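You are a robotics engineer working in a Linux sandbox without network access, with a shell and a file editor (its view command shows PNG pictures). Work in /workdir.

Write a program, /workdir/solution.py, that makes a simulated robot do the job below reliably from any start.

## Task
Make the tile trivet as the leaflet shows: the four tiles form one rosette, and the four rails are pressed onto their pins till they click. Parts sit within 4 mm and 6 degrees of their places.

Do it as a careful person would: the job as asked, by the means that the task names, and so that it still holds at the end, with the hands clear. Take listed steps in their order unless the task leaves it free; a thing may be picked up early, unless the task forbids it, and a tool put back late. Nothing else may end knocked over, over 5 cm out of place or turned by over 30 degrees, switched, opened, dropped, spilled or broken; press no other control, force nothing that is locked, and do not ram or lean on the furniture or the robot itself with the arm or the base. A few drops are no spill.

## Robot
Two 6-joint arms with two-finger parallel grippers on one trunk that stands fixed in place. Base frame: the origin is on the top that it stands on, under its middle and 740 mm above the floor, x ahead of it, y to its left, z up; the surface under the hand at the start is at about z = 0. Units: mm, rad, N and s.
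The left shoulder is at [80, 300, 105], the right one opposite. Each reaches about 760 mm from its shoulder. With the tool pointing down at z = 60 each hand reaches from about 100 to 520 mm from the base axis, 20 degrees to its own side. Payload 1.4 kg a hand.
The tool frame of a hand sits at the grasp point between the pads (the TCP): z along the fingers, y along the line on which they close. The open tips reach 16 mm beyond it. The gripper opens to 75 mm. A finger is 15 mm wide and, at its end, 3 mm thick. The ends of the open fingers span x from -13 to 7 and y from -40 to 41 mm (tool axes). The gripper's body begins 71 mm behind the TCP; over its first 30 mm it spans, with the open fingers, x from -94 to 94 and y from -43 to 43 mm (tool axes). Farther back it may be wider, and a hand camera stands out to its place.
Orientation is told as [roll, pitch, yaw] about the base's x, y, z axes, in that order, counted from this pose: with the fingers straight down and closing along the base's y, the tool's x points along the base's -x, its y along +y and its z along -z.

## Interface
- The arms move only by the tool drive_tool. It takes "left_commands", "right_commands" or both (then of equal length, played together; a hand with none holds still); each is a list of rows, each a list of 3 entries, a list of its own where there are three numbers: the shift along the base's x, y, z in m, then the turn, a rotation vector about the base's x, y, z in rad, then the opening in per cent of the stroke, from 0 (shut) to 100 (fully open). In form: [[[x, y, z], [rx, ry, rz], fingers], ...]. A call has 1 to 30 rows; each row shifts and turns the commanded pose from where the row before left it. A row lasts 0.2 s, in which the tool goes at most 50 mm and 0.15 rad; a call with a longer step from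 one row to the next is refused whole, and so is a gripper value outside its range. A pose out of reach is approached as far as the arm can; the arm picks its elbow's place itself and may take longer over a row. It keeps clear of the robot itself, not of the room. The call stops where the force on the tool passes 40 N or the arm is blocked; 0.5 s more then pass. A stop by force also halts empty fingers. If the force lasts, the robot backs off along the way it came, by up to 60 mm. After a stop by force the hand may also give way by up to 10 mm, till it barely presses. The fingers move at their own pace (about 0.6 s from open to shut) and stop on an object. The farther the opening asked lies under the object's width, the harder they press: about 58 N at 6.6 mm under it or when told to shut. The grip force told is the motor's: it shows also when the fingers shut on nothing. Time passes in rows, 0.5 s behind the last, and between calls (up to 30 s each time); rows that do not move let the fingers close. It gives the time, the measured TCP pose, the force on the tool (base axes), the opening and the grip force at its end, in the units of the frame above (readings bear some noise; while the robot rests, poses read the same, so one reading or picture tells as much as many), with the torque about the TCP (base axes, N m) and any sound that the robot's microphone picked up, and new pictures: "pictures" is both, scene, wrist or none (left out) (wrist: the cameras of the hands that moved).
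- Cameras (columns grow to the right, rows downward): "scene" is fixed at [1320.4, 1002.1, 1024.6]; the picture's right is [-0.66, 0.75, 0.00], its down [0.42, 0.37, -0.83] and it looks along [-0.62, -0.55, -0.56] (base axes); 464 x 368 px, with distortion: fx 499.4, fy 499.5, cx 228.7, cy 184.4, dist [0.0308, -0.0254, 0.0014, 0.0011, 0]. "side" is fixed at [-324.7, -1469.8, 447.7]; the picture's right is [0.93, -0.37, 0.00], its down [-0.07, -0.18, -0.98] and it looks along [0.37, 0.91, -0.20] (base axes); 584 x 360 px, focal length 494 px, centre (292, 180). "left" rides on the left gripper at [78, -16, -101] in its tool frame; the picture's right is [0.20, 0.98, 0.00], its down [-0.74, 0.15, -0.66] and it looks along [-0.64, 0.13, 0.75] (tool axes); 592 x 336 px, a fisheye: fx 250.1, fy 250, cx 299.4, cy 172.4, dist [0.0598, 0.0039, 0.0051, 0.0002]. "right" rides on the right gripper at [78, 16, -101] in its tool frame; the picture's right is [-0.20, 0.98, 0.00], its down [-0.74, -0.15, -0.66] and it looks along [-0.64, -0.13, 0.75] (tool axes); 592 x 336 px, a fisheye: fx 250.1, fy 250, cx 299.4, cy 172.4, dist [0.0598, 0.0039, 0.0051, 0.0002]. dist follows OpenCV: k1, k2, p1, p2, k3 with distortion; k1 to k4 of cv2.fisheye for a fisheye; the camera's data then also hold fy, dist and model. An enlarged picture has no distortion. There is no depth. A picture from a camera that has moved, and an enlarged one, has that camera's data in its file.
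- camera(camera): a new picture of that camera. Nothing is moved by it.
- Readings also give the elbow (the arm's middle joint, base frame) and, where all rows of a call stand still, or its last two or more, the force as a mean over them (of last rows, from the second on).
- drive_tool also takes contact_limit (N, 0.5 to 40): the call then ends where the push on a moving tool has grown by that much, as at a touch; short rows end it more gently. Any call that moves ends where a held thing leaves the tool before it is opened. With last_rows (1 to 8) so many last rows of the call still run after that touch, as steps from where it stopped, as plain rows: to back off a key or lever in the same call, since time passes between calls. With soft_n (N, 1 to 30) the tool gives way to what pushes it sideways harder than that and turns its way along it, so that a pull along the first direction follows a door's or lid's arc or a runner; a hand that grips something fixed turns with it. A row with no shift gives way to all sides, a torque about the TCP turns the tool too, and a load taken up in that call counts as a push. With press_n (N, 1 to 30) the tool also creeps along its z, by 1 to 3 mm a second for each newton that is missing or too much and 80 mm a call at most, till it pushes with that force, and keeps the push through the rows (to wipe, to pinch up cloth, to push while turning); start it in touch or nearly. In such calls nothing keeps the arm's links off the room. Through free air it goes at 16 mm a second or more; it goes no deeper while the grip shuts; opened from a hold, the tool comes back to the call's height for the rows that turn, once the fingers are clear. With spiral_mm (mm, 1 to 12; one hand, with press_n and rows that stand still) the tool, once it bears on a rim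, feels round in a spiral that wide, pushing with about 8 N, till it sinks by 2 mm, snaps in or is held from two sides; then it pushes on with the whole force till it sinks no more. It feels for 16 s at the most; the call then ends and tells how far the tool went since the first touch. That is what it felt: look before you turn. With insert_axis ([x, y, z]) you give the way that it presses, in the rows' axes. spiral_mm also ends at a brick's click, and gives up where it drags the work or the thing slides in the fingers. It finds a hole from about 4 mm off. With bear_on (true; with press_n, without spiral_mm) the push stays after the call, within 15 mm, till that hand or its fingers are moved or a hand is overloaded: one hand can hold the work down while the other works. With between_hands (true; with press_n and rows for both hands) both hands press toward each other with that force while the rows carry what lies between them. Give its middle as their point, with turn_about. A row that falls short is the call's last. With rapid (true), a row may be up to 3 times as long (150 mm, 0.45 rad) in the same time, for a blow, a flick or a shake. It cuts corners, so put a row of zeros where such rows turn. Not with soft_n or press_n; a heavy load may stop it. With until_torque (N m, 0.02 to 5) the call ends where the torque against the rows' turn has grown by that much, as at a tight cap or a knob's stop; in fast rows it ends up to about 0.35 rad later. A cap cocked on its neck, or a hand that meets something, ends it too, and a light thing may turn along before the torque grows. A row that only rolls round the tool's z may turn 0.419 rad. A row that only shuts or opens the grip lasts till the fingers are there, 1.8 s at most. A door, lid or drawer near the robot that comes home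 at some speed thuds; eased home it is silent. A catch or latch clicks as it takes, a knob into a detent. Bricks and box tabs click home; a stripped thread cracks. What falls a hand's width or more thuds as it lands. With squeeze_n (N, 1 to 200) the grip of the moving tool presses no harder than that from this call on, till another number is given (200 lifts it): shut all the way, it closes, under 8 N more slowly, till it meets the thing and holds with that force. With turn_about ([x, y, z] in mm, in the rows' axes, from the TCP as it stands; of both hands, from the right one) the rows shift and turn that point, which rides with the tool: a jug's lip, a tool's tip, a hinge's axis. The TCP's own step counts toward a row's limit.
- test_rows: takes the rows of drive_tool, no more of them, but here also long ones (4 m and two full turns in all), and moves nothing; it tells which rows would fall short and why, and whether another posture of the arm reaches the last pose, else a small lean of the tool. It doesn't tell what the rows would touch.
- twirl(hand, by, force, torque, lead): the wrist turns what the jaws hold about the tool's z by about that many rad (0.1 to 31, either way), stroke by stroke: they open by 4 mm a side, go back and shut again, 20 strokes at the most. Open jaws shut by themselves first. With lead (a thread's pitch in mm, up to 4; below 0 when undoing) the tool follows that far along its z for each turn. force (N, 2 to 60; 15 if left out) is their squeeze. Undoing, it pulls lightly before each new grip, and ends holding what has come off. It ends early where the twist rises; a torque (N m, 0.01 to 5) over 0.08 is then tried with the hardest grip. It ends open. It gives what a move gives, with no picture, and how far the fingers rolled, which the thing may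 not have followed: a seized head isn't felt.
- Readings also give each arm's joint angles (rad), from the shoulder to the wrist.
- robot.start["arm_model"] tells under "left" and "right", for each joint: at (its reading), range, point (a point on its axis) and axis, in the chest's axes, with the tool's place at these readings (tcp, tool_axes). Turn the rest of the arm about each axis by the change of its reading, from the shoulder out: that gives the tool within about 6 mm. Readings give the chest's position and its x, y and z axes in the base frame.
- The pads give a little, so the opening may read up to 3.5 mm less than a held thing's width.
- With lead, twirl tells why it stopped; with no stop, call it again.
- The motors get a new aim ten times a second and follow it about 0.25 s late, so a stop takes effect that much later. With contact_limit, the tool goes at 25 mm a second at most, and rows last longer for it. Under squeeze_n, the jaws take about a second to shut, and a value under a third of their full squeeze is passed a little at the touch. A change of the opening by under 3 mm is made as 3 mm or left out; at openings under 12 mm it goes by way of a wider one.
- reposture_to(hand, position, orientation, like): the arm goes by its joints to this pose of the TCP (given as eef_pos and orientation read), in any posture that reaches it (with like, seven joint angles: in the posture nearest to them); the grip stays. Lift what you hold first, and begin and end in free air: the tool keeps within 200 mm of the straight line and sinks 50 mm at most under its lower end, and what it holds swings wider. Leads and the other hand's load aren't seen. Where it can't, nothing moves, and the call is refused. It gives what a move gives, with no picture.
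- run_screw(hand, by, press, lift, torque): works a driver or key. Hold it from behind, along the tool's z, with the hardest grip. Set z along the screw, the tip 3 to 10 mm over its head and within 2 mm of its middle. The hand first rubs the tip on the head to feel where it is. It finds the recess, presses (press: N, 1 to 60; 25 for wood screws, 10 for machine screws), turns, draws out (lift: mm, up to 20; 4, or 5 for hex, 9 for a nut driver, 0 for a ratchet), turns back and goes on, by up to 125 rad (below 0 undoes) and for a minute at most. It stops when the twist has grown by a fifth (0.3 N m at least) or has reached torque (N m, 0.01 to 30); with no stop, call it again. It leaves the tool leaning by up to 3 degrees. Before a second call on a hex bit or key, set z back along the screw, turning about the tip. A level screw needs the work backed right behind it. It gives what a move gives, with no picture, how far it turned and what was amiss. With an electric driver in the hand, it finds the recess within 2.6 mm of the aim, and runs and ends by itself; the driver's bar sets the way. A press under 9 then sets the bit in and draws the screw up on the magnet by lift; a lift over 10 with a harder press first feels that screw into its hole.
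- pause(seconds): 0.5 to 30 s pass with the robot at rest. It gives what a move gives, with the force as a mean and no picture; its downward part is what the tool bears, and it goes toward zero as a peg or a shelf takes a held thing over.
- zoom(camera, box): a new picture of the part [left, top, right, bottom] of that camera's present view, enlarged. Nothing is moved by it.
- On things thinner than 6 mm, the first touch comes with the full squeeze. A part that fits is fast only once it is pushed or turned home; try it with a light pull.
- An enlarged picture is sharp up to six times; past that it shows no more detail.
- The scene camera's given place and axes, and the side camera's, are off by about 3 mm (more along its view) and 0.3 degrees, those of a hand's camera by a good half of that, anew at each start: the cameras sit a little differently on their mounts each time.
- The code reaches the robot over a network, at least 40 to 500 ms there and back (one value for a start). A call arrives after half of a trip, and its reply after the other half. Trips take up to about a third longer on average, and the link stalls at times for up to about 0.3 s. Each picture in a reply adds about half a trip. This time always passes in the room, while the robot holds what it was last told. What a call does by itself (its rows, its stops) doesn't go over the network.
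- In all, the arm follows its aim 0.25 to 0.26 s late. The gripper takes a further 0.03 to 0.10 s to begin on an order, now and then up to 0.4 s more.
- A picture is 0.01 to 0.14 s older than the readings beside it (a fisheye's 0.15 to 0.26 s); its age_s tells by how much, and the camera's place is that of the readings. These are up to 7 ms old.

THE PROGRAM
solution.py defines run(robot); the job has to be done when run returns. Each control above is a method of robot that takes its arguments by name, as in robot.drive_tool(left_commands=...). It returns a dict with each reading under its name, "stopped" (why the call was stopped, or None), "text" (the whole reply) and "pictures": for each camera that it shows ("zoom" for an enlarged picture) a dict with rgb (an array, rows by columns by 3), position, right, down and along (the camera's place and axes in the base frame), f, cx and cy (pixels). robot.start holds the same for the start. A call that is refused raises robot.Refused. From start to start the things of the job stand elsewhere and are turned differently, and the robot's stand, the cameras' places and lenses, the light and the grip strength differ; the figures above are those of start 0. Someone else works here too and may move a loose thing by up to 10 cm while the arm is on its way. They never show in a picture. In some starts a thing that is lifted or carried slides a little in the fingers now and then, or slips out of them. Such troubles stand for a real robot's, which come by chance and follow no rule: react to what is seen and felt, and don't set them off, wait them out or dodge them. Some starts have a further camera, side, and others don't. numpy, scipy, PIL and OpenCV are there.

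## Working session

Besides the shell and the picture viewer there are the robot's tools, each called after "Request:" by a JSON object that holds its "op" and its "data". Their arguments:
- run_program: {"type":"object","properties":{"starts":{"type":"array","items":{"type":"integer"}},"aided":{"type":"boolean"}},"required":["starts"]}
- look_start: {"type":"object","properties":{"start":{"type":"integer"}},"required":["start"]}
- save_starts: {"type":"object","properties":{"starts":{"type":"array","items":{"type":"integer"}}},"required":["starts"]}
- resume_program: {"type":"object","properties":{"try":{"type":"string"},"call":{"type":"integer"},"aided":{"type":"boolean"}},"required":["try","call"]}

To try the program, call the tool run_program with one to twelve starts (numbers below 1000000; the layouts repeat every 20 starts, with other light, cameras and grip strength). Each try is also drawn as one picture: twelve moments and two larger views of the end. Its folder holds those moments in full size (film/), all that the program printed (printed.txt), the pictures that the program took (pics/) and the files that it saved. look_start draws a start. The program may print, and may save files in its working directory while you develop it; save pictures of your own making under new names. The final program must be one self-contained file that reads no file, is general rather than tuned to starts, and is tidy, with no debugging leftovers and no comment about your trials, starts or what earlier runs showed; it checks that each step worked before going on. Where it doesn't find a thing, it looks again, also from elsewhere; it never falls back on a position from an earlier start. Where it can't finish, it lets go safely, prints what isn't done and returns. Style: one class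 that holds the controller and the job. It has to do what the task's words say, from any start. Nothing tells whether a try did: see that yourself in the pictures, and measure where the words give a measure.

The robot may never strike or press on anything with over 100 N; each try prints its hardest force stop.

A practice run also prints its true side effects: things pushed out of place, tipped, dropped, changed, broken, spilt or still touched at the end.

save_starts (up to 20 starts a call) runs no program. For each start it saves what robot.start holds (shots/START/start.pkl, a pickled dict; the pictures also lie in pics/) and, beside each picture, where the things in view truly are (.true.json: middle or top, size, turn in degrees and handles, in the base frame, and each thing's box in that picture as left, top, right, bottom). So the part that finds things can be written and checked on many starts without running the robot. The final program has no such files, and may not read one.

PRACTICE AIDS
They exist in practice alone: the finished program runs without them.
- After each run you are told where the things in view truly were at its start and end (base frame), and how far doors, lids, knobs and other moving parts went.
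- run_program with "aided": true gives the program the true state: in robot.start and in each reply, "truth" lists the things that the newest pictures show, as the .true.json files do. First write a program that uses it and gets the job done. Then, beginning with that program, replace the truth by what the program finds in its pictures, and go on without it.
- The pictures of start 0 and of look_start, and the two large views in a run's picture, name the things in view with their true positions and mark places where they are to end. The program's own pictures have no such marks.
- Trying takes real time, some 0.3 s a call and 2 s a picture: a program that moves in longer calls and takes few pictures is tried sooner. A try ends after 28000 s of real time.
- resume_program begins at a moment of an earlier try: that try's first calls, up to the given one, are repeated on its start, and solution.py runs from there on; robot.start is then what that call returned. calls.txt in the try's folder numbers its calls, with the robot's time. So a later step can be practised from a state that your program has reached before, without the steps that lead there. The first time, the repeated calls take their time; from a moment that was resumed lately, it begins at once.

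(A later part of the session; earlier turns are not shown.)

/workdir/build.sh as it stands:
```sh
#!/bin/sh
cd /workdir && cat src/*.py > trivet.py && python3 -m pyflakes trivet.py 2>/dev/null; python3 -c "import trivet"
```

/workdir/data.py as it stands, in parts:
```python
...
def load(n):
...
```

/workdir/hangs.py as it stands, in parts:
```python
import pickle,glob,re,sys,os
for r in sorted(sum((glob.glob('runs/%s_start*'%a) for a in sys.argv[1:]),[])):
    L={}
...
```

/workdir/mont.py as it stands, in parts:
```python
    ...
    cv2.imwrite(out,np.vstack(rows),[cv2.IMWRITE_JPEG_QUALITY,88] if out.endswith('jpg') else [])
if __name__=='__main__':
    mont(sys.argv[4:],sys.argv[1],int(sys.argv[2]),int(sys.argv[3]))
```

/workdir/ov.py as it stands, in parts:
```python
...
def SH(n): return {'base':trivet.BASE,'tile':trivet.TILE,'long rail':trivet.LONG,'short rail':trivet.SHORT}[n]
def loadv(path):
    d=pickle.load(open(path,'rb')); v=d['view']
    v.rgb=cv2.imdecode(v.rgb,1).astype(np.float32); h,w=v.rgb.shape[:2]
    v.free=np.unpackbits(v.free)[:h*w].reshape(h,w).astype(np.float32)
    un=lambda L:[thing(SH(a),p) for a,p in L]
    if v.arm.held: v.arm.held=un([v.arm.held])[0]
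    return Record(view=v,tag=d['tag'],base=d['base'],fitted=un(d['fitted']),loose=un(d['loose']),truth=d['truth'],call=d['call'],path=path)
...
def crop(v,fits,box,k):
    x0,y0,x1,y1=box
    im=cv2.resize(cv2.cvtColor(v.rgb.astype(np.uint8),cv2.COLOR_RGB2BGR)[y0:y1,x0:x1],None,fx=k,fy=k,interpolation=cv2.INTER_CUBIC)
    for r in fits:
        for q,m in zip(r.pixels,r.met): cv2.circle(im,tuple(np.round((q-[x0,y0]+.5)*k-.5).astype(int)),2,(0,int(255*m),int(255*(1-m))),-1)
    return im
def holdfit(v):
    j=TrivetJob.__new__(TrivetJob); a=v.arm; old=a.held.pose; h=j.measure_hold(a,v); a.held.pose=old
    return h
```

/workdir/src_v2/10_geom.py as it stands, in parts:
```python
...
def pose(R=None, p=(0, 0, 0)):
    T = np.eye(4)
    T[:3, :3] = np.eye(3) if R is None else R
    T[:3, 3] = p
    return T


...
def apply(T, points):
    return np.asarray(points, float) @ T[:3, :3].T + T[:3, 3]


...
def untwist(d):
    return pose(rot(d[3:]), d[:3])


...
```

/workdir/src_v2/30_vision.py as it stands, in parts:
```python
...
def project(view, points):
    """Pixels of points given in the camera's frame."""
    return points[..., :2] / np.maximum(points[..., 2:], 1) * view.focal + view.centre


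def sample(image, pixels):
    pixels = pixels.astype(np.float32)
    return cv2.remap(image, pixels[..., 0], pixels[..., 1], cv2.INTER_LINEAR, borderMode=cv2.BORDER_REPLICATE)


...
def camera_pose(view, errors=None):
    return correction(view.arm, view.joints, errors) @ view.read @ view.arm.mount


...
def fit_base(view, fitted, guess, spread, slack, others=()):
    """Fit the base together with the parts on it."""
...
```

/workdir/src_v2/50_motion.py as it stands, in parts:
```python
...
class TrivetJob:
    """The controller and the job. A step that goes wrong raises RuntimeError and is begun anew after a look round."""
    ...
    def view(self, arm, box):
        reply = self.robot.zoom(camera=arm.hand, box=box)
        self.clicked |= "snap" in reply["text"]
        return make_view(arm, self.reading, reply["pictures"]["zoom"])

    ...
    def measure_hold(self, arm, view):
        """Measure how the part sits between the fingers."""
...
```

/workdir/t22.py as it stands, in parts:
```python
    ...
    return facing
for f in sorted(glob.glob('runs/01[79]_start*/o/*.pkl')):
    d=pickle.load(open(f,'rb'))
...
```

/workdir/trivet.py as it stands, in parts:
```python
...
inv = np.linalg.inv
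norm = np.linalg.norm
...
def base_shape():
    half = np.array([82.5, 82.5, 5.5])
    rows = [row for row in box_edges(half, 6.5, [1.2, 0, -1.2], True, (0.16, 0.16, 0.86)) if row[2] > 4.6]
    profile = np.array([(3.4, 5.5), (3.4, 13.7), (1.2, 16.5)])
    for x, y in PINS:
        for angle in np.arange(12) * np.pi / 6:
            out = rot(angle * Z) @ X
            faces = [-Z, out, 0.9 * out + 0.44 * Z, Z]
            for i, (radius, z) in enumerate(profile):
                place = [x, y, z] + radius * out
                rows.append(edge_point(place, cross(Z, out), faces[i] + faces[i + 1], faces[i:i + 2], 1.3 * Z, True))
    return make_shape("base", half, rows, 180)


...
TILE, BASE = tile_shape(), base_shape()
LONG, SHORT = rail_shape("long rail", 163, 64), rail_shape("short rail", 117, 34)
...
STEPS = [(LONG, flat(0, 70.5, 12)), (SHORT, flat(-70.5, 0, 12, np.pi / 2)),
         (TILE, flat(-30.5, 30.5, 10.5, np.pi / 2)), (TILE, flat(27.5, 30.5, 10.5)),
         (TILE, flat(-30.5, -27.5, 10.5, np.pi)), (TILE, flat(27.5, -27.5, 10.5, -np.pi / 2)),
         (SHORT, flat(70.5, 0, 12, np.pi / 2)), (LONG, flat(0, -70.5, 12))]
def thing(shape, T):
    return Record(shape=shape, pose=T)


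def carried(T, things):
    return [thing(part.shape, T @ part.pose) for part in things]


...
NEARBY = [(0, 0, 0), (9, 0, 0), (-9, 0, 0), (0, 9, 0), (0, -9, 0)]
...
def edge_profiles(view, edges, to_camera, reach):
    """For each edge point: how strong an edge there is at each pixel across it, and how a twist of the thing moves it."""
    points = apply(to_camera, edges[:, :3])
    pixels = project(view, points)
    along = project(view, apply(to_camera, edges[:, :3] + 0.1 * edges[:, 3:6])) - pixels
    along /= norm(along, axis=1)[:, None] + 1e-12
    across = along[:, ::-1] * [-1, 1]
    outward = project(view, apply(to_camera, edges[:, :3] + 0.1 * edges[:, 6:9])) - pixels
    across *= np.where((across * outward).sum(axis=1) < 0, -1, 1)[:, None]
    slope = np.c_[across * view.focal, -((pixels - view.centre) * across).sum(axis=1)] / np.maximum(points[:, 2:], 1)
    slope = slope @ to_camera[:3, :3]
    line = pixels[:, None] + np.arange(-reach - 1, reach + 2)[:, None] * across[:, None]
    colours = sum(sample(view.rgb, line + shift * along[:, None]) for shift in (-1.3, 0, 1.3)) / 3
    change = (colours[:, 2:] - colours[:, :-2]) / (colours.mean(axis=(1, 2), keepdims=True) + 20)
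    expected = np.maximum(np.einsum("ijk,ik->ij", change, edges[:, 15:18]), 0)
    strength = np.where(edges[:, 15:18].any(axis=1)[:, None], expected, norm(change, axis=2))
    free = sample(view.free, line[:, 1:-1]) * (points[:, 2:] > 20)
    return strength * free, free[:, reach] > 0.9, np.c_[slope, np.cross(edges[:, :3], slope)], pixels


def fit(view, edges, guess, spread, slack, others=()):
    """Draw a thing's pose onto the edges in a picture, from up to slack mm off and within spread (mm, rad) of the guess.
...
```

```bash
cd /workdir
cat > t24.py <<'E'
from ov import *
import sys
runs=sum((sorted(glob.glob('runs/%s_start*'%a)) for a in (sys.argv[2:] or ['017','019'])),[])
mode=sys.argv[1]
rng=np.random.default_rng(0)
if 'b' in mode:
  bad=[];n=0;sc=[]
  for r in runs:
    for p in sorted(glob.glob(r+'/o/*.pkl')):
        d=loadv(p); v=d.view
        if not d.tag.endswith('watch') or not v.arm.held: continue
        try: held=[holdfit(v)]
        except RuntimeError: continue
        f0=fit_base(v,d.fitted,d.base,(6,6,4,.02,.02,.04),8,held)
        if f0.score<.55: continue
        F=[f0]+[fit_base(v,d.fitted,f0.pose@untwist(rng.normal(size=6)*[2.5,2.5,1.5,.004,.004,.012]),(6,6,4,.02,.02,.04),8,held) for k in range(5)]
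        b=max(F,key=lambda f:f.score); P=STEPS[len(d.fitted)][1]
        pts=apply(P,[(-40,0,0),(40,0,0)])
        e=[norm((apply(inv(b.pose)@f.pose,pts)-pts)[:,:2],axis=1).max() for f in F]; n+=6; sc.append(b.score)
        if max(e)>.7 or b.score<.72: bad.append(sum(x>.7 for x in e)); print(p[5:].replace('start','').replace('/o/',' ')[:-4],len(d.fitted),'best %.2f'%b.score,np.round(e,1),[round(float(f.score),2) for f in F])
  print('base: bad',sum(bad),'of',n,'mean best',np.mean(sc).round(3),'min',np.sort(sc)[:5])
if 'h' in mode:
  tot=[]
  for r in runs:
    eps=[]
    for p in sorted(glob.glob(r+'/o/*.pkl')):
        d=loadv(p); v=d.view
        if not v.arm.held or not d.tag.endswith('watch'): 
            if not eps or eps[-1]: eps.append([])
            continue
        eps[-1].append(d)
    for ep in eps:
        if len(ep)<2 or ep[0].view.arm.held.shape is TILE: continue
        j=TrivetJob.__new__(TrivetJob); H=ep[0].view.arm.held; out=[]
        for d in ep:
            a=d.view.arm; a.held=H
            try: j.measure_hold(a,d.view); out.append(a.held.pose.copy())
            except RuntimeError: out.append(H.pose.copy())
        holes=[(-H.shape.holes,0,0),(H.shape.holes,0,0)]
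        P=np.array([apply(inv(out[0])@T,holes) for T in out]); e=np.abs(P-np.median(P,axis=0)).max(axis=1)
        tot+=list(e)
        print(ep[0].path[5:].replace('start','').replace('/o/',' ')[:-4],H.shape.name[0],len(ep),'max xyz',e.max(axis=0),'x',e[:,0].round(1) if e[:,0].max()>.6 else '')
  tot=np.array(tot); print('hold rms',np.sqrt((tot**2).mean(0)),'>0.7:',(tot[:,0]>.7).sum(),'of',len(tot))
E
time python3 t24.py bh 2>&1 | cut -c1-170
```

```text
017_21 016 0 best 0.90 [0.  0.  0.  1.9 0.  0. ] [0.9, 0.9, 0.9, 0.6, 0.9, 0.9]
017_21 026 2 best 0.92 [0.  0.  1.1 0.  0.1 0. ] [0.92, 0.92, 0.44, 0.92, 0.71, 0.92]
017_21 030 3 best 0.87 [0.  4.9 0.  0.  0.  0. ] [0.86, 0.47, 0.86, 0.87, 0.86, 0.86]
017_21 032 3 best 0.89 [0.  0.  0.  0.  1.3 0. ] [0.89, 0.89, 0.89, 0.89, 0.53, 0.89]
017_21 053 6 best 0.79 [0.  0.  0.  0.  0.  1.7] [0.79, 0.79, 0.79, 0.79, 0.79, 0.54]
017_21 055 7 best 0.75 [0.1 0.  3.9 0.  0.1 0. ] [0.75, 0.75, 0.53, 0.74, 0.75, 0.75]
017_21 056 7 best 0.76 [0.  0.  1.3 0.  0.  0. ] [0.76, 0.76, 0.72, 0.76, 0.76, 0.76]
017_26 018 0 best 0.89 [0.  0.  0.  0.2 7.6 0. ] [0.89, 0.88, 0.89, 0.82, 0.65, 0.89]
017_26 020 1 best 0.94 [0.  0.  0.  0.  4.5 0. ] [0.94, 0.94, 0.94, 0.94, 0.51, 0.94]
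017_26 023 1 best 0.95 [0.  6.4 0.  0.  0.  0. ] [0.95, 0.48, 0.95, 0.95, 0.95, 0.95]
017_26 050 3 best 0.70 [0. 0. 0. 0. 0. 0.] [0.7, 0.7, 0.69, 0.7, 0.7, 0.7]
017_26 064 3 best 0.72 [0.  5.7 0.4 0.  0.  0. ] [0.72, 0.23, 0.42, 0.71, 0.72, 0.71]
017_26 065 3 best 0.74 [0.  1.9 0.  1.4 4.2 0. ] [0.74, 0.35, 0.74, 0.54, 0.33, 0.74]
017_26 066 3 best 0.69 [0.  5.5 3.5 0.  1.8 0. ] [0.69, 0.45, 0.47, 0.69, 0.39, 0.69]
017_26 073 4 best 0.83 [0.  0.  0.  0.  0.  1.9] [0.83, 0.83, 0.83, 0.83, 0.83, 0.47]
017_26 081 5 best 0.69 [0.  0.2 0.  0.  0.  0. ] [0.69, 0.66, 0.69, 0.69, 0.69, 0.69]
017_26 082 5 best 0.64 [0.  0.1 0.  0.1 0.1 0.1] [0.64, 0.63, 0.63, 0.63, 0.63, 0.64]
017_26 093 7 best 0.77 [0.  0.  0.  0.  0.  7.1] [0.77, 0.77, 0.77, 0.77, 0.77, 0.45]
017_26 095 7 best 0.76 [0.  0.  6.7 1.  0.  0. ] [0.76, 0.76, 0.41, 0.63, 0.76, 0.76]
019_40 017 0 best 0.72 [0.3 0.2 0.1 0.  0.1 0.7] [0.71, 0.71, 0.71, 0.72, 0.71, 0.66]
019_40 018 0 best 0.67 [0.2 0.1 0.2 0.1 3.  0. ] [0.67, 0.67, 0.66, 0.67, 0.64, 0.67]
019_40 019 0 best 0.62 [0.1 0.1 0.1 0.7 0.2 0. ] [0.62, 0.61, 0.61, 0.55, 0.61, 0.62]
019_40 020 0 best 0.82 [0.  0.  0.1 1.7 0.1 0. ] [0.82, 0.82, 0.82, 0.69, 0.82, 0.82]
019_40 021 0 best 0.79 [0.1 0.  3.2 0.  0.  0.1] [0.79, 0.79, 0.54, 0.79, 0.79, 0.79]
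019_40 022 0 best 0.76 [0.1 1.6 1.7 0.  1.8 0. ] [0.75, 0.61, 0.59, 0.76, 0.58, 0.76]
019_40 023 0 best 0.67 [0.2 0.  0.  0.1 0.1 0.1] [0.66, 0.67, 0.66, 0.67, 0.66, 0.66]
019_40 024 0 best 0.64 [0.  0.1 0.  0.  1.1 0.9] [0.64, 0.61, 0.63, 0.62, 0.61, 0.59]
019_40 025 0 best 0.66 [0.2 0.  0.1 0.  0.  0. ] [0.66, 0.66, 0.66, 0.66, 0.65, 0.65]
019_40 026 0 best 0.67 [0.  0.1 0.2 0.  0.  0. ] [0.66, 0.67, 0.67, 0.67, 0.66, 0.66]
019_40 027 0 best 0.68 [0.  0.1 0.  0.1 0.1 0. ] [0.67, 0.67, 0.68, 0.66, 0.68, 0.67]
019_40 028 0 best 0.67 [0.2 0.4 0.2 3.6 3.1 0. ] [0.65, 0.66, 0.66, 0.52, 0.5, 0.67]
019_40 029 0 best 0.69 [0.  0.  0.3 0.2 0.1 0. ] [0.68, 0.69, 0.57, 0.67, 0.68, 0.68]
019_40 030 0 best 0.66 [0.  1.  0.3 0.2 0.1 3.3] [0.66, 0.62, 0.57, 0.64, 0.66, 0.47]
019_40 031 0 best 0.67 [0.  0.  3.1 0.1 0.2 0.2] [0.66, 0.67, 0.66, 0.64, 0.66, 0.64]
019_40 032 0 best 0.70 [0.3 0.2 0.  0.2 0.3 0.3] [0.67, 0.67, 0.7, 0.66, 0.68, 0.67]
019_40 033 0 best 0.67 [0.1 0.7 0.  0.  0.2 0.1] [0.66, 0.58, 0.67, 0.66, 0.66, 0.67]
019_40 034 0 best 0.69 [0.1 0.1 0.1 0.4 0.  0.2] [0.68, 0.67, 0.68, 0.68, 0.69, 0.68]
019_40 035 0 best 0.67 [0.1 0.  0.1 0.1 0.3 0. ] [0.66, 0.67, 0.67, 0.67, 0.66, 0.66]
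019_40 038 1 best 0.87 [0.  0.  0.  4.6 0.  0. ] [0.87, 0.87, 0.87, 0.62, 0.87, 0.87]
019_40 040 1 best 0.86 [0.  0.  0.  0.  2.2 0. ] [0.86, 0.86, 0.86, 0.86, 0.79, 0.86]
019_40 041 1 best 0.87 [0.  0.  4.8 2.8 0.  0. ] [0.87, 0.87, 0.63, 0.8, 0.87, 0.87]
019_40 042 1 best 0.87 [0.  0.  0.  0.  5.6 0. ] [0.87, 0.87, 0.87, 0.87, 0.64, 0.87]
019_40 050 1 best 0.89 [0.  0.  0.  0.  0.  5.2] [0.89, 0.89, 0.89, 0.88, 0.89, 0.63]
019_40 063 1 best 0.90 [0.  4.7 0.  0.  0.  0. ] [0.9, 0.63, 0.89, 0.89, 0.9, 0.89]
019_40 068 2 best 0.93 [0.  0.  0.  0.  3.3 0. ] [0.93, 0.93, 0.93, 0.93, 0.43, 0.93]
019_40 074 3 best 0.86 [0.  0.1 1.5 0.  0.  0. ] [0.86, 0.78, 0.41, 0.86, 0.86, 0.86]
019_40 102 5 best 0.91 [0.  0.  0.  0.  0.  4.3] [0.91, 0.91, 0.91, 0.91, 0.91, 0.41]
019_40 122 7 best 0.84 [0.  0.  0.  0.  0.  3.9] [0.84, 0.84, 0.84, 0.84, 0.84, 0.62]
019_40 123 7 best 0.83 [0.  0.  0.  3.2 0.  0. ] [0.83, 0.83, 0.83, 0.66, 0.83, 0.83]
019_40 124 7 best 0.83 [0.  3.2 0.  0.  3.3 0. ] [0.83, 0.62, 0.83, 0.83, 0.64, 0.83]
019_40 125 7 best 0.82 [0.  0.2 0.  3.2 1.4 0. ] [0.82, 0.69, 0.82, 0.68, 0.68, 0.82]
019_40 126 7 best 0.83 [0.  0.  0.  2.9 0.  0. ] [0.83, 0.83, 0.83, 0.68, 0.83, 0.83]
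019_42 016 0 best 0.95 [0.  0.  0.2 0.  0.  4.3] [0.94, 0.94, 0.85, 0.95, 0.94, 0.82]
019_42 017 0 best 0.94 [0.  0.  3.7 1.9 3.6 0. ] [0.94, 0.94, 0.76, 0.83, 0.77, 0.94]
019_42 019 0 best 0.94 [0.  0.  0.  0.  3.7 0. ] [0.94, 0.94, 0.94, 0.94, 0.81, 0.94]
019_42 020 0 best 0.92 [0.1 4.8 0.  2.5 0.  4.6] [0.92, 0.74, 0.92, 0.78, 0.92, 0.66]
019_42 024 1 best 0.93 [0.  1.4 0.2 0.  0.  0. ] [0.93, 0.72, 0.65, 0.93, 0.93, 0.93]
019_42 028 2 best 0.89 [0.  0.  0.  0.  0.  3.5] [0.88, 0.89, 0.73, 0.88, 0.88, 0.49]
019_42 032 3 best 0.86 [0.1 0.  0.1 0.1 0.8 0. ] [0.81, 0.86, 0.81, 0.81, 0.49, 0.86]
019_42 034 3 best 0.85 [0.  0.  0.  0.  0.  1.7] [0.85, 0.85, 0.85, 0.85, 0.85, 0.47]
019_42 038 4 best 0.90 [0.  1.8 0.  0.  0.  0. ] [0.9, 0.58, 0.9, 0.9, 0.9, 0.9]
019_42 051 6 best 0.86 [0. 0. 0. 0. 1. 0.] [0.86, 0.86, 0.86, 0.86, 0.6, 0.86]
019_42 052 6 best 0.87 [ 0.   0.   0.   0.   0.  10.1] [0.87, 0.86, 0.86, 0.87, 0.87, 0.37]
019_42 054 7 best 0.90 [4.1 4.3 4.  4.1 0.  0. ] [0.57, 0.57, 0.57, 0.56, 0.89, 0.9]
019_42 056 7 best 0.93 [0. 0. 0. 3. 0. 0.] [0.92, 0.92, 0.92, 0.6, 0.93, 0.93]
019_49 016 0 best 0.83 [0.  0.  6.8 1.5 0.  0. ] [0.83, 0.83, 0.49, 0.76, 0.83, 0.83]
019_49 018 0 best 0.91 [0.  1.4 0.  0.  0.  0. ] [0.91, 0.71, 0.91, 0.91, 0.91, 0.91]
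019_49 040 1 best 0.94 [0.  0.  0.  0.  0.  2.3] [0.94, 0.94, 0.94, 0.94, 0.94, 0.69]
019_49 042 2 best 0.89 [0.  1.8 0.  0.5 0.  0. ] [0.89, 0.55, 0.89, 0.66, 0.89, 0.89]
019_49 043 2 best 0.88 [0.  0.  0.  0.  0.  3.1] [0.88, 0.88, 0.88, 0.88, 0.88, 0.45]
019_49 052 3 best 0.82 [0.  1.  0.  0.  0.5 0.2] [0.82, 0.47, 0.81, 0.82, 0.55, 0.62]
019_49 064 5 best 0.90 [0.  0.  0.  0.  0.  4.3] [0.89, 0.89, 0.9, 0.89, 0.9, 0.19]
019_49 065 5 best 0.91 [0.  5.6 0.1 0.  0.  0. ] [0.91, 0.29, 0.89, 0.91, 0.91, 0.91]
019_51 016 0 best 0.82 [0.  0.1 3.  2.6 0.1 0.1] [0.82, 0.82, 0.64, 0.63, 0.82, 0.82]
019_51 046 0 best 0.82 [0.  0.  0.  0.  0.5 5.4] [0.82, 0.82, 0.82, 0.82, 0.7, 0.57]
019_51 047 0 best 0.80 [0.  0.  0.  0.  0.7 0. ] [0.8, 0.8, 0.8, 0.8, 0.73, 0.8]
019_51 048 0 best 0.80 [0.  3.8 5.1 0.6 4.6 0. ] [0.8, 0.6, 0.58, 0.61, 0.62, 0.8]
019_51 049 0 best 0.79 [0.  0.8 0.  0.  0.  0. ] [0.79, 0.72, 0.79, 0.79, 0.79, 0.79]
019_51 095 1 best 0.94 [0.  0.  0.  5.3 0.  0. ] [0.94, 0.94, 0.94, 0.79, 0.94, 0.94]
019_51 096 1 best 0.93 [0.  0.  3.3 0.  0.  0.1] [0.93, 0.93, 0.81, 0.93, 0.93, 0.93]
019_51 097 1 best 0.93 [0.  0.  5.3 0.  0.  0. ] [0.93, 0.93, 0.8, 0.93, 0.93, 0.93]
019_51 099 1 best 0.92 [0.  0.  0.  0.  0.  3.3] [0.92, 0.92, 0.92, 0.92, 0.92, 0.8]
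019_51 101 1 best 0.92 [0.  3.  0.  0.  5.3 0.1] [0.92, 0.77, 0.92, 0.92, 0.79, 0.92]
019_51 103 1 best 0.91 [0.  0.  0.  0.  5.1 0. ] [0.91, 0.91, 0.91, 0.91, 0.68, 0.91]
019_51 104 1 best 0.92 [0.  0.  7.6 0.  0.  0. ] [0.92, 0.91, 0.74, 0.91, 0.91, 0.92]
019_51 107 1 best 0.95 [0.  0.  0.  0.  5.1 0. ] [0.94, 0.95, 0.94, 0.94, 0.62, 0.94]
019_51 109 1 best 0.92 [0.  0.  0.  0.  0.  1.8] [0.92, 0.92, 0.91, 0.92, 0.92, 0.82]
019_51 111 1 best 0.92 [0.  0.  0.  0.  0.  2.8] [0.92, 0.91, 0.92, 0.92, 0.92, 0.79]
019_51 112 1 best 0.91 [0. 0. 2. 0. 0. 0.] [0.91, 0.91, 0.7, 0.91, 0.91, 0.91]
019_51 113 1 best 0.91 [0.  0.  0.  5.3 0.  0. ] [0.91, 0.91, 0.91, 0.6, 0.91, 0.91]
019_51 123 3 best 0.86 [0.  0.  0.1 0.  3.8 0. ] [0.86, 0.86, 0.73, 0.86, 0.27, 0.86]
019_51 124 3 best 0.87 [0.  0.  0.  0.  0.  2.1] [0.87, 0.87, 0.87, 0.87, 0.87, 0.48]
019_51 125 3 best 0.87 [0. 4. 0. 0. 0. 0.] [0.87, 0.29, 0.87, 0.87, 0.87, 0.87]
019_51 132 4 best 0.93 [0.  1.7 0.  0.  0.  0. ] [0.93, 0.58, 0.93, 0.93, 0.93, 0.93]
019_51 133 4 best 0.92 [0. 0. 0. 3. 0. 0.] [0.92, 0.92, 0.92, 0.48, 0.92, 0.92]
019_51 139 5 best 0.91 [0.  0.  0.  0.  5.8 4.8] [0.91, 0.91, 0.91, 0.88, 0.26, 0.29]
019_51 150 7 best 0.85 [0.  0.  0.9 0.  0.  0. ] [0.85, 0.85, 0.67, 0.85, 0.85, 0.85]
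019_51 151 7 best 0.85 [0.  0.  0.  0.  4.5 0. ] [0.85, 0.85, 0.85, 0.85, 0.43, 0.85]
019_51 152 7 best 0.86 [0.  2.5 0.  0.  0.  0. ] [0.85, 0.65, 0.84, 0.86, 0.86, 0.85]
base: bad 113 of 1488 mean best 0.862 min [0.62 0.64 0.64 0.66 0.66]
017_21 016 l 3 max xyz [0.03 0.02 0.45] x 
017_21 020 s 3 max xyz [0.04 0.04 0.38] x 
017_21 050 s 4 max xyz [0.49 0.16 0.9 ] x 
017_21 055 l 5 max xyz [0.04 0.2  0.09] x 
017_26 016 l 3 max xyz [0.02 0.06 0.43] x 
017_26 020 s 5 max xyz [0.72 0.37 1.93] x [0.  0.  0.1 0.  0.7]
017_26 086 s 4 max xyz [0.06 0.09 0.25] x 
017_26 091 l 6 max xyz [0.07 0.13 0.28] x 
019_40 017 l 19 max xyz [0.12 0.19 0.76] x 
019_40 037 s 28 max xyz [2.84 0.9  6.14] x [2.8 2.7 2.8 2.8 2.6 2.7 2.6 2.7 2.6 0.7 0.  0.2 0.  0.2 0.1 0.1 0.2 0.  0.1 0.1 0.  0.1 0.  0.  0.  0.  0.  0. ]
019_40 109 s 12 max xyz [0.12 0.18 1.13] x 
019_40 122 l 5 max xyz [0.09 0.17 0.2 ] x 
019_42 016 l 5 max xyz [0.03 0.06 0.21] x 
019_42 022 s 3 max xyz [0.01 0.04 0.14] x 
019_42 050 s 3 max xyz [0.32 0.14 0.59] x 
019_42 054 l 4 max xyz [0.03 0.16 0.65] x 
019_49 016 l 3 max xyz [0.1  0.12 0.48] x 
019_49 033 s 8 max xyz [2.41 0.85 5.68] x [2.3 2.4 2.4 0.1 0.1 0.2 0.2 0.2]
019_49 071 s 8 max xyz [2.25 0.93 5.11] x [2.3 0.3 0.2 0.  0.  0.1 0.  0.1]
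019_49 081 l 3 max xyz [0.09 0.14 0.91] x 
019_51 016 l 3 max xyz [0.02 0.06 0.16] x 
019_51 046 l 5 max xyz [0.2  0.07 0.52] x 
019_51 094 s 20 max xyz [0.42 0.06 2.83] x 
019_51 145 s 3 max xyz [0.09 0.14 0.48] x 
019_51 149 l 4 max xyz [0.08 0.11 0.81] x 
hold rms [0.74 0.23 1.66] >0.7: 15 of 169
real	0m24.600s
user	0m22.588s
sys	0m1.278s
```

```bash
cd /workdir && python3 - <<'E'
import re
s=open('t24.py').read()
s=s.replace("bad.append(sum(x>.7 for x in e)); print(","bad.append(sum(x>.7 for x in e)); 'v' in mode and print(")
s=s.replace("        print(ep[0].path","        e[:,0].max()>.6 and print(ep[0].path")
open('t24.py','w').write(s)
E
cat > t25.py <<'E'
from ov import *
ims=[]
for n in (25,):
    d=loadv('runs/019_start40/o/%03d.pkl'%n); v=d.view; held=[holdfit(v)]
    f=fit_base(v,d.fitted,d.base,(6,6,4,.02,.02,.04),8,held)
    print(f.score, apply(inv(f.pose),camera_pose(v)[:3,3]))
    a=crop(v,[f],(0,60,592,500),2)
    cv2.imwrite('v/a.png',a)
    lg=np.log(v.rgb+20); h=(lg[...,0]-lg[...,2]); h=cv2.GaussianBlur(h,(0,0),.7)
    h=np.clip((h-np.percentile(h,1))/(np.percentile(h,99)-np.percentile(h,1))*255,0,255).astype(np.uint8)
    b=cv2.cvtColor(cv2.resize(h[60:500],None,fx=1,fy=1),cv2.COLOR_GRAY2BGR)
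    h2=v.rgb[...,0]-v.rgb[...,2]; h2=cv2.GaussianBlur(h2,(0,0),.7); h2=np.clip((h2-np.percentile(h2,1))/(np.percentile(h2,99)-np.percentile(h2,1))*255,0,255).astype(np.uint8)
    cv2.imwrite('v/a.png',np.vstack([a,np.hstack([b,cv2.cvtColor(h2[60:500],cv2.COLOR_GRAY2BGR)])]))
E
python3 t25.py
```

```text
0.6576619872437547 [ 80.46  87.69 139.18]
```

View /workdir/v/a.png

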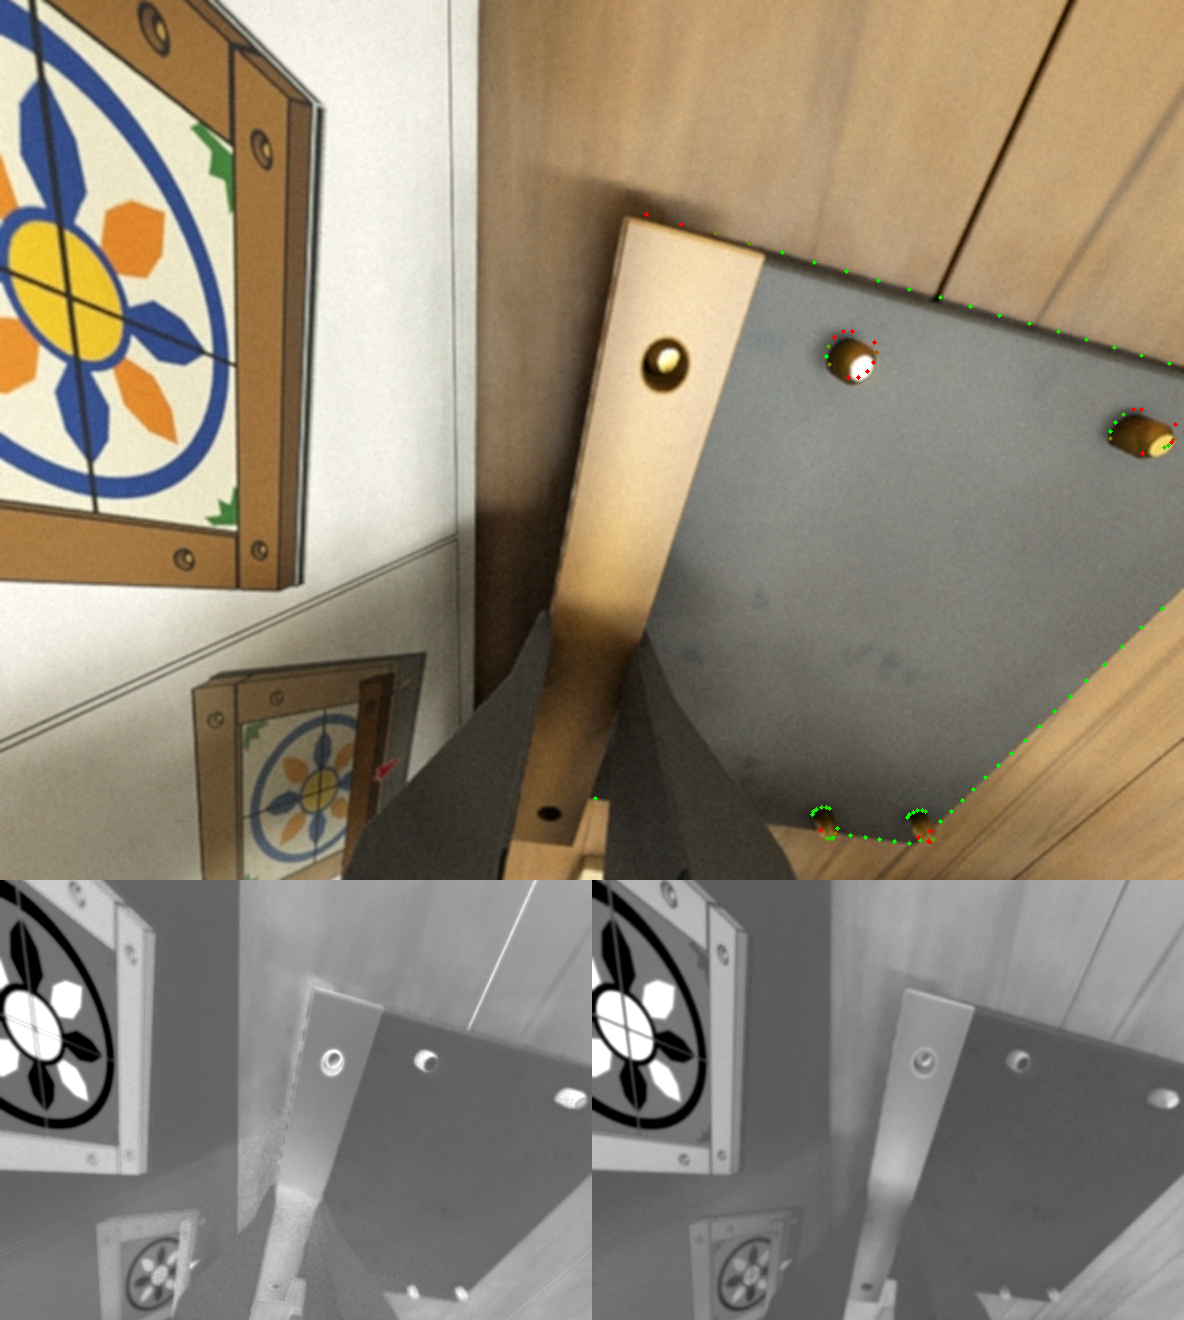

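```bash
cd /workdir && cat > t26.py <<'E'
from ov import *
# fit on pins and non-grazing edges; print colour profile across the plate's edges in mm
def fitp(v,d,held):
    eye=apply(inv(d.base),camera_pose(v)[:3,3]); E=BASE.edges.copy()
    ray=eye-E[:,:3]; ray/=norm(ray,axis=1)[:,None]
    side=np.where(np.abs(E[:,11])<.5,(E[:,9:12]*ray).sum(1),(E[:,12:15]*ray).sum(1))
    E=E[~((E[:,2]<5.4)&(side>-.3))]
    return max((fit(v,E,d.base@pose(p=np.array(s)*.3),(6,6,4,.02,.02,.04),6,held) for s in NEARBY),key=lambda f:f.score)
for r,n in (('019_start40',25),('019_start40',20),('019_start40',17),('019_start42',19),('019_start49',17),('019_start51',17),('017_start21',17)):
    d=loadv('runs/%s/o/%03d.pkl'%(r,n)); v=d.view; held=[holdfit(v)]
    f=fitp(v,d,held); eye=apply(inv(f.pose),camera_pose(v)[:3,3])
    print(r,n,'score %.2f'%f.score,'eye',eye)
    s=np.sign(eye[0]); us=np.arange(79,86.1,.5)
    P=np.array([[(s*u,y,5.5) for u in us] for y in np.arange(0,40,2.)])
    c=sample(v.rgb,project(v,apply(f.to_camera,P))).mean(0)
    print('  R',c[:,0].round().astype(int)); print('  B',c[:,2].round().astype(int))
print(us)
E
python3 t26.py
```

```text
019_start40 25 score 0.80 eye [ 81.84  88.22 140.17]
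  R [139 139 139 136 125  98  80  66  67 111 154 165 168 171 172]
  B [133 133 132 129 116  84  63  49  48  78 105 111 112 113 113]
019_start40 20 score 0.82 eye [ 83.15  87.03 139.69]
  R [141 141 140 137 126  99  80  66  64  98 150 165 169 171 172]
  B [136 135 134 130 116  85  63  48  46  69 103 111 114 114 114]
019_start40 17 score 0.83 eye [ 80.25  86.   156.75]
  R [136 135 133 130 118  93  76  66  77 123 153 160 163 166 168]
  B [131 130 128 123 108  79  60  50  55  87 104 108 110 111 111]
019_start42 19 score 0.94 eye [-102.46   55.75  117.39]
  R [60 60 60 62 63 62 45 35 46 59 62 66 70 73 75]
  B [53 53 53 55 57 56 36 24 29 38 39 42 44 45 46]
019_start49 17 score 0.92 eye [ 75.16  51.38 144.02]
  R [130 130 131 132 134 124 100  93 109 145 164 172 174 176 176]
  B [114 114 114 116 115  99  68  51  56  83  96 101 103 104 103]
019_start51 17 score 0.84 eye [-60.37  85.81 149.  ]
  R [157 157 156 156 153 128 108 154 181 184 189 191 193 195 196]
  B [145 145 145 145 140 111  79 110 127 125 127 129 129 130 130]
017_start21 17 score 0.93 eye [ 78.28  53.96 139.54]
  R [154 155 155 155 155 128 100 135 168 175 180 183 186 187 188]
  B [160 160 160 160 158 124  85 104 127 133 138 139 141 142 142]
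[79.  79.5 80.  80.5 81.  81.5 82.  82.5 83.  83.5 84.  84.5 85.  85.5 86. ]
```

```bash
cd /workdir && cat t14.py | head -60; echo ------; cat t15.py | head -70
```

```text
from ov import *
files=sorted(glob.glob('runs/017_start*/o/*.pkl'))
data=[]
for f in files:
    d=loadv(f)
    if 'watch' not in d.tag: continue
    v=d.view; cam=camera_pose(v)
    held=[]
    if v.arm.held:
        tool=cam@inv(v.arm.mount); H=tool@v.arm.held.pose
        r=fit(v,v.arm.held.shape.edges,H,(4,4,3,.03,.08,.03),6)
        held=[thing(v.arm.held.shape,r.pose)]
    r=fit_base(v,d.fitted,d.base,(6,6,4,.02,.02,.04),8,held)
    if r.score<0.55: continue
    B=r.pose; parts=[thing(p.shape,p.pose.copy()) for p in d.fitted]
    if 'measure' in d.tag:
        P=STEPS[len(d.fitted)][1]
        rr=max((fit(v,TILE.edges,B@pose(p=s)@P,(5,5,3,.03,.05,.08),7,carried(B,d.fitted)) for s in ((0,0,0),(0,-8,0),(3,-8,0))),key=lambda f:f.score)
        if rr.score>.8: parts.append(thing(TILE,inv(B)@rr.pose))
    for p,(s,P) in zip(parts,STEPS):
        p.pose=flat(*p.pose[:2,3],P[2,3],yaw_of(p.pose))
    data.append(Record(view=v,B=B,parts=[(p.shape.name,p.pose) for p in parts],held=[(h.shape.name,h.pose) for h in held],path=f))
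    v.rgb=v.rgb.astype(np.uint8); v.free=v.free.astype(np.uint8); v.arm.held=None
print(len(data))
pickle.dump(data,open('bundle.pkl','wb'))
------
from ov import *
data=pickle.load(open('bundle.pkl','rb'))
P0=dict(ts=1.0,r0=14.5,r1=46.7,r2=53.9,ry=10.7,rz=6.2,rzb=6.2,lx=81.2,sx=58.2,hr=3.85,hz=6.5,hl=64.,hs=34.,ph=82.1,pz=5.1,pr=3.3,pz1=13.,ptr=1.6,pz2=16.5,pa=70.5,pb=70.5,pl=64.,ps=34.)
def shapes(p):
    corner, from_blue = np.array([-29.0, -29.0]), np.array([0.8, 0.6, 0.1])
    rows = painted(arc(corner, p['r0'], 8, 82, 5), 5, [-0.7, -0.55, 0.4])
    rows += painted(arc(corner, p['r1'], 3, 87, 14), 5, -from_blue) + painted(arc(corner, p['r2'], 3, 87, 16), 5, from_blue)
    for line, change in (([(44.1, 0), (35.7, 6.1), (25.65, 7.65), (17.1, 3)], from_blue),
                         ([(14.4, 9.8), (23.8, 12.4), (29.7, 20.6), (31.3, 31.3)], [0, 0.4, 0.9]),
                         ([(47.3, 47.3), (53.2, 48.4), (55, 40.7)], [0.7, 0.4, 0.6])):
        line = halved(line) + corner
        rows += painted(line, 5, change) + painted(line[::-1, ::-1], 5, change)
    t=np.array(rows); t[:,:2]*=p['ts']; out={'tile':t}
    for name,L,lx,h in (('long rail',163,p['lx'],p['hl']),('short rail',117,p['sx'],p['hs'])):
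        half=np.array([L/2,11,6.5]); e=np.array(box_edges(half,4.3,weights=(.6,1.2,.6)))
        for ax,val in ((0,lx),(1,p['ry'])):
            m=np.abs(e[:,3+ax])<.1; e[m,ax]=np.sign(e[m,ax])*val
        m=np.abs(e[:,5])<.1; e[m,2]=np.where(e[m,2]>0,p['rz'],-p['rzb'])
        rows=list(e)
        for x,z in product((-h,h),(-p['hz'],p['hz'])): rows+=painted(arc((x,0),p['hr'],0,360,12),z,[.75,.55,.35],1.5)
        out[name]=np.array(rows)
    e=np.array([row for row in box_edges(np.array([82.5,82.5,5.5]), 6.5, [1.2, 0, -1.2], True, 0.4) if row[2] > 5])
    for ax in (0,1):
        m=np.abs(e[:,3+ax])<.1; e[m,ax]=np.sign(e[m,ax])*p['ph']
    e[:,2]=p['pz']; rows=list(e)
    profile = np.array([(p['pr'], 5.5), (p['pr'], p['pz1']), (p['ptr'], p['pz2'])])
    for x, y in [(sx * x, sy * y) for (x, y), sx, sy in product(((p['pl'], p['pa']), (p['pb'], p['ps'])), (-1, 1), (-1, 1))]:
        for angle in np.arange(12) * np.pi / 6:
            o = rot(angle * Z) @ X
            faces = [-Z, o, 0.9 * o + 0.44 * Z, Z]
            for i, (radius, z) in enumerate(profile):
                rows.append(edge_point([x, y, z] + radius * o, cross(Z, o), faces[i] + faces[i + 1], faces[i:i + 2], 1.3 * Z, True))
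    out['base']=np.array(rows)
    return out
FREE=sys.argv[1].split(',') if len(sys.argv)>1 else ['ts']
p=dict(P0)
def observe(d,S,dS,reach):
    v=d.view; cam=camera_pose(v); eye=cam[:3,3]
    items=[('base',d.B,0)]+[(n,d.B@T,1) for n,T in d.parts]+[(n,T,2) for n,T in d.held]
    boxes=[thing(SH(n),T) for n,T,k in items]
    n=6+3*len(d.parts)+6*len(d.held); rowsJ=[];rowsG=[];res=[];ids=[]; col=6
    for i,(name,T,kind) in enumerate(items):
        E=np.c_[S[name],np.arange(len(S[name]))]; E=facing(E,apply(inv(T),eye))
        for j,b in enumerate(boxes):
            if j!=i and j>0 and len(E):
                W=apply(T,E[:,:3]); bb=thing(Record(half=b.shape.half+.5),b.pose)
                E=E[~hidden_by(bb,eye,W)&(outside(b,W)>(1.5 if name!='tile' else -1))]
        w=(3 if kind==1 else 6 if kind==2 else 0)
        if len(E)>3:
            st,free,J,px=edge_profiles(v,E[:,:20],inv(cam)@T,reach)
            k=np.clip(st.argmax(1),1,2*reach-1); r=np.arange(len(E)); a,b,c=st[r,k-1],st[r,k],st[r,k+1]
            ok=free&(b>.08)&(b>a)&(b>c); off=k-reach+.5*(a-c)/(a-2*b+c-1e-9)
            E,J,off=E[ok],J[ok],off[ok]; idx=E[:,20].astype(int)
            Jf=np.zeros((len(E),n))
            if kind<2:
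                rel=inv(d.B)@T; sl=J[:,:3]@rel[:3,:3].T; Jf[:,:6]=np.c_[sl,np.cross(apply(rel,E[:,:3]),sl)]
            if kind==1: Jf[:,col:col+3]=J[:,[0,1,5]]
            if kind==2: Jf[:,col:col+6]=J
            rowsJ.append(Jf); rowsG.append(np.array([(dS[q][name][idx,:3]*J[:,:3]).sum(1) for q in FREE]).T); res.append(off)
            ids+=[(name,q,np.linalg.norm(j[:2] if name=='tile' else j[:3])) for q,j in zip(idx,J)]
        col+=w
    return np.vstack(rowsJ),np.vstack(rowsG),np.concatenate(res),ids
for d in data: d.view.rgb=d.view.rgb; 
for it in range(7):
    S=shapes(p); dS={q:{k:(e-S[k])/1e-3 for k,e in shapes({**p,q:p[q]+1e-3}).items()} for q in FREE}
    obs=[]
    for d in data:
        u=d.view.rgb,d.view.free; d.view.rgb=u[0].astype(np.float32); d.view.free=u[1].astype(np.float32)
        obs.append(observe(d,S,dS,5 if it<3 else 3)); d.view.rgb,d.view.free=u
    g=np.zeros(len(FREE)); xs=[np.zeros(o[0].shape[1]) for o in obs]
```

```bash
cd /workdir && cat > t27.py <<'E'
from ov import *
import os
if not os.path.exists('w27.pkl'):
    D=[]
    for p in sorted(glob.glob('runs/01[79]_start*/o/*.pkl')):
        d=loadv(p); v=d.view
        if not d.tag.endswith('watch') or not v.arm.held or len(d.fitted)>2: continue
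        try: d.held=[holdfit(v)]
        except RuntimeError: continue
        f=max((fit_base(v,d.fitted,d.base@pose(p=np.array(s)*.4),(6,6,4,.02,.02,.04),8,d.held) for s in NEARBY),key=lambda f:f.score)
        if f.score<.55: continue
        D.append((p,f.pose,[(h.shape.name,h.pose) for h in d.held]))
    pickle.dump(D,open('w27.pkl','wb'))
D=pickle.load(open('w27.pkl','rb'))[::2]
V=[(loadv(p),B,[thing(SH(a),T) for a,T in H]) for p,B,H in D]
src=open('trivet.py').read()
def variant(off,plate,pin,prof,inset):
    s=src
    if off is not None:
        s=s.replace("    expected = np.maximum(","    tint = colours / (colours.mean(axis=2, keepdims=True) + %g)\n    change = np.where(edges[:, 18, None, None] > 0, tint[:, 2:] - tint[:, :-2], change)\n    expected = np.maximum("%off)
    s=s.replace("[1.2, 0, -1.2], True, (0.16, 0.16, 0.86)","%s, True, %s"%(plate,inset)).replace("1.3 * Z, True",pin+", True").replace("[(3.4, 5.5), (3.4, 13.7), (1.2, 16.5)]",prof)
    g={}; exec(s,g); return Record(**g)
def ev(name,*a):
    m=variant(*a); rng=np.random.default_rng(0); S=[];bad=0;dev=[];res=[]
    for d,B,H in V:
        v=d.view; F=[thing(m.LONG if f.shape is LONG else m.SHORT,f.pose) for f in d.fitted]
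        fs=[m.fit_base(v,F,B@untwist(rng.normal(size=6)*[2,2,1.5,.004,.004,.012]*(k>0)),(6,6,4,.02,.02,.04),8,H) for k in range(5)]
        b=max(fs,key=lambda f:f.score); S.append(b.score); pts=apply(STEPS[len(F)][1],[(-40,0,0),(40,0,0)])
        bad+=sum(norm((apply(inv(b.pose)@f.pose,pts)-pts)[:,:2],axis=1).max()>.7 for f in fs)
        # residual of the pins
        E=m.BASE.edges[m.BASE.edges[:,2]>5.4]; r=m.fit(v,E,b.pose,(2,2,.01,1e-5,1e-5,1e-5),4,H+carried(b.pose,F))
        dev.append(np.r_[(inv(b.pose)@r.pose)[:2,3],r.score])
    dev=np.array(dev); print('%-10s score mean %.3f min %.2f bad %d/%d pins-dev rms %s max %.2f pinscore %.2f'%(name,np.mean(S),min(S),bad,5*len(V),np.sqrt((dev[:,:2]**2).mean(0)),np.abs(dev[:,:2]).max(),dev[:,2].mean()),flush=True)
P0="[(3.4, 5.5), (3.4, 13.7), (1.2, 16.5)]"; P1="[(3.3, 5.5), (3.3, 13.0), (1.9, 16.5)]"
if __name__=='__main__':
  ev('now',None,"[1.2,0,-1.2]","1.3*Z",P0,"(.16,.16,.86)")
  for off in (2,8):
    ev('hue%d'%off,off,"[1.2,0,-1.2]","1.3*Z",P0,"(.5,.5,.5)")
    ev('hue%d P1'%off,off,"[1.2,0,-1.2]","1.3*Z",P1,"(.5,.5,.5)")
    ev('hue%d rb'%off,off,"[1.2,0,-1.2]","[-.7,0,.7]",P1,"(.5,.5,.5)")
E
time python3 t27.py
```

```text
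now        score mean 0.868 min 0.62 bad 10/320 pins-dev rms [0.33 0.08] max 0.99 pinscore 0.89
hue2       score mean 0.822 min 0.65 bad 10/320 pins-dev rms [0.14 0.16] max 0.48 pinscore 0.78
hue2 P1    score mean 0.830 min 0.66 bad 8/320 pins-dev rms [0.1  0.11] max 0.36 pinscore 0.80
hue2 rb    score mean 0.825 min 0.66 bad 8/320 pins-dev rms [0.1  0.11] max 0.40 pinscore 0.79
hue8       score mean 0.831 min 0.66 bad 10/320 pins-dev rms [0.12 0.14] max 0.41 pinscore 0.80
hue8 P1    score mean 0.837 min 0.68 bad 9/320 pins-dev rms [0.09 0.09] max 0.33 pinscore 0.82
hue8 rb    score mean 0.824 min 0.66 bad 9/320 pins-dev rms [0.1  0.11] max 0.38 pinscore 0.78
real	0m27.230s
user	0m26.261s
sys	0m0.665s
```

```bash
cd /workdir && cat > t28.py <<'E'
from t27 import *
ev('g2',8,"[2,0,-2]","2*Z",P1,"(.5,.5,.5)")
ev('g2 14',14,"[2,0,-2]","2*Z",P1,"(.5,.5,.5)")
ev('g2 i.3',8,"[2,0,-2]","2*Z",P1,"(.3,.3,.6)")
ev('g2 i.6',8,"[2,0,-2]","2*Z",P1,"(.6,.6,.3)")
ev('g2 r3.4',8,"[2,0,-2]","2*Z","[(3.45, 5.5), (3.45, 13.0), (2.0, 16.5)]","(.5,.5,.5)")
ev('g2 r3.2',8,"[2,0,-2]","2*Z","[(3.2, 5.5), (3.2, 13.0), (1.7, 16.2)]","(.5,.5,.5)")
ev('g3',8,"[2,0,-2]","3*Z",P1,"(.5,.5,.5)")
E
python3 t28.py; cat t11.py | head -40
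```

```text
g2         score mean 0.857 min 0.73 bad 9/320 pins-dev rms [0.09 0.09] max 0.32 pinscore 0.84
g2 14      score mean 0.861 min 0.74 bad 8/320 pins-dev rms [0.08 0.08] max 0.30 pinscore 0.85
g2 i.3     score mean 0.850 min 0.70 bad 9/320 pins-dev rms [0.12 0.1 ] max 0.37 pinscore 0.83
g2 i.6     score mean 0.854 min 0.73 bad 9/320 pins-dev rms [0.08 0.11] max 0.33 pinscore 0.84
g2 r3.4    score mean 0.843 min 0.69 bad 9/320 pins-dev rms [0.09 0.11] max 0.35 pinscore 0.79
g2 r3.2    score mean 0.866 min 0.72 bad 8/320 pins-dev rms [0.09 0.1 ] max 0.34 pinscore 0.87
g3         score mean 0.863 min 0.74 bad 8/320 pins-dev rms [0.08 0.09] max 0.32 pinscore 0.86
from data import *
import time,sys
for n in map(int,sys.argv[1:]) if sys.argv[1:] else range(20,40):
    arms,V,truth,base,mis=cached(n); t0=time.time()
    arms=list(arms.values())
    for a in arms:
        a.errors=anchored(a,USUAL_ERRORS); a.limits[2,0]=.54
    S=sorted(filter(None,map(find_base,V)),key=lambda f:-f.score)
    M=[landmark(S,True)]; calibrate(arms,M)
    F=candidates(V,(TILE,LONG,SHORT),18,2.5,(8,8,8,.1,.1,.1)); t1=time.time()
    G=clusters(F); M+=[landmark(g) for g in G]; calibrate(arms,M); t2=time.time()
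    B=thing(BASE,agreed(M[0],camera_pose)[0])
    boards=find_boards(V,B); leaf=find_leaflet(V)
    wanted=[s for s,_ in STEPS]; F=list(rated(F,V))
    parts=select(F,wanted,[B],1.2)
    for f in parts:
        g=[k for k in F if k.score>.7 and alike(f,k,15)]
        f.pose=agreed(landmark([f]+g),camera_pose)[0]
    out=[]; B.merit=0
    for f in [B]+boards+parts:
        c=[x for x in truth if (f.shape.name in x['name'] and (f.shape.name=='board')==('board' in x['name']))]
        x=min(c,key=lambda x:norm(f.pose[:3,3]-x['centre']))
        out.append('%s %.0f/%.0f(%.2f)'%(f.shape.name[:1],norm(f.pose[:3,3]-x['centre']+(5.5*Z if f is B else 0)),abs(np.degrees(np.arccos(f.pose[2,2]))-x['tilt']),f.merit))
    extra=select(F,wanted,parts+[B],0.)
    print(n,'%.0f %.0f %.0f'%(t1-t0,t2-t1,time.time()-t2),len(S),len(G),max(norm(agreed(m,camera_pose)[1],axis=1).max() for m in M).round(1),len(leaf),len(parts),' '.join(out),'|',['%s %.2f'%(f.shape.name[:1],f.merit) for f in extra[:1]],flush=True)
    pickle.dump((arms,[(f.shape.name,f.shape.half,f.pose) for f in [B]+boards+leaf+parts]),open('v/things%d.pkl'%n,'wb'))
```

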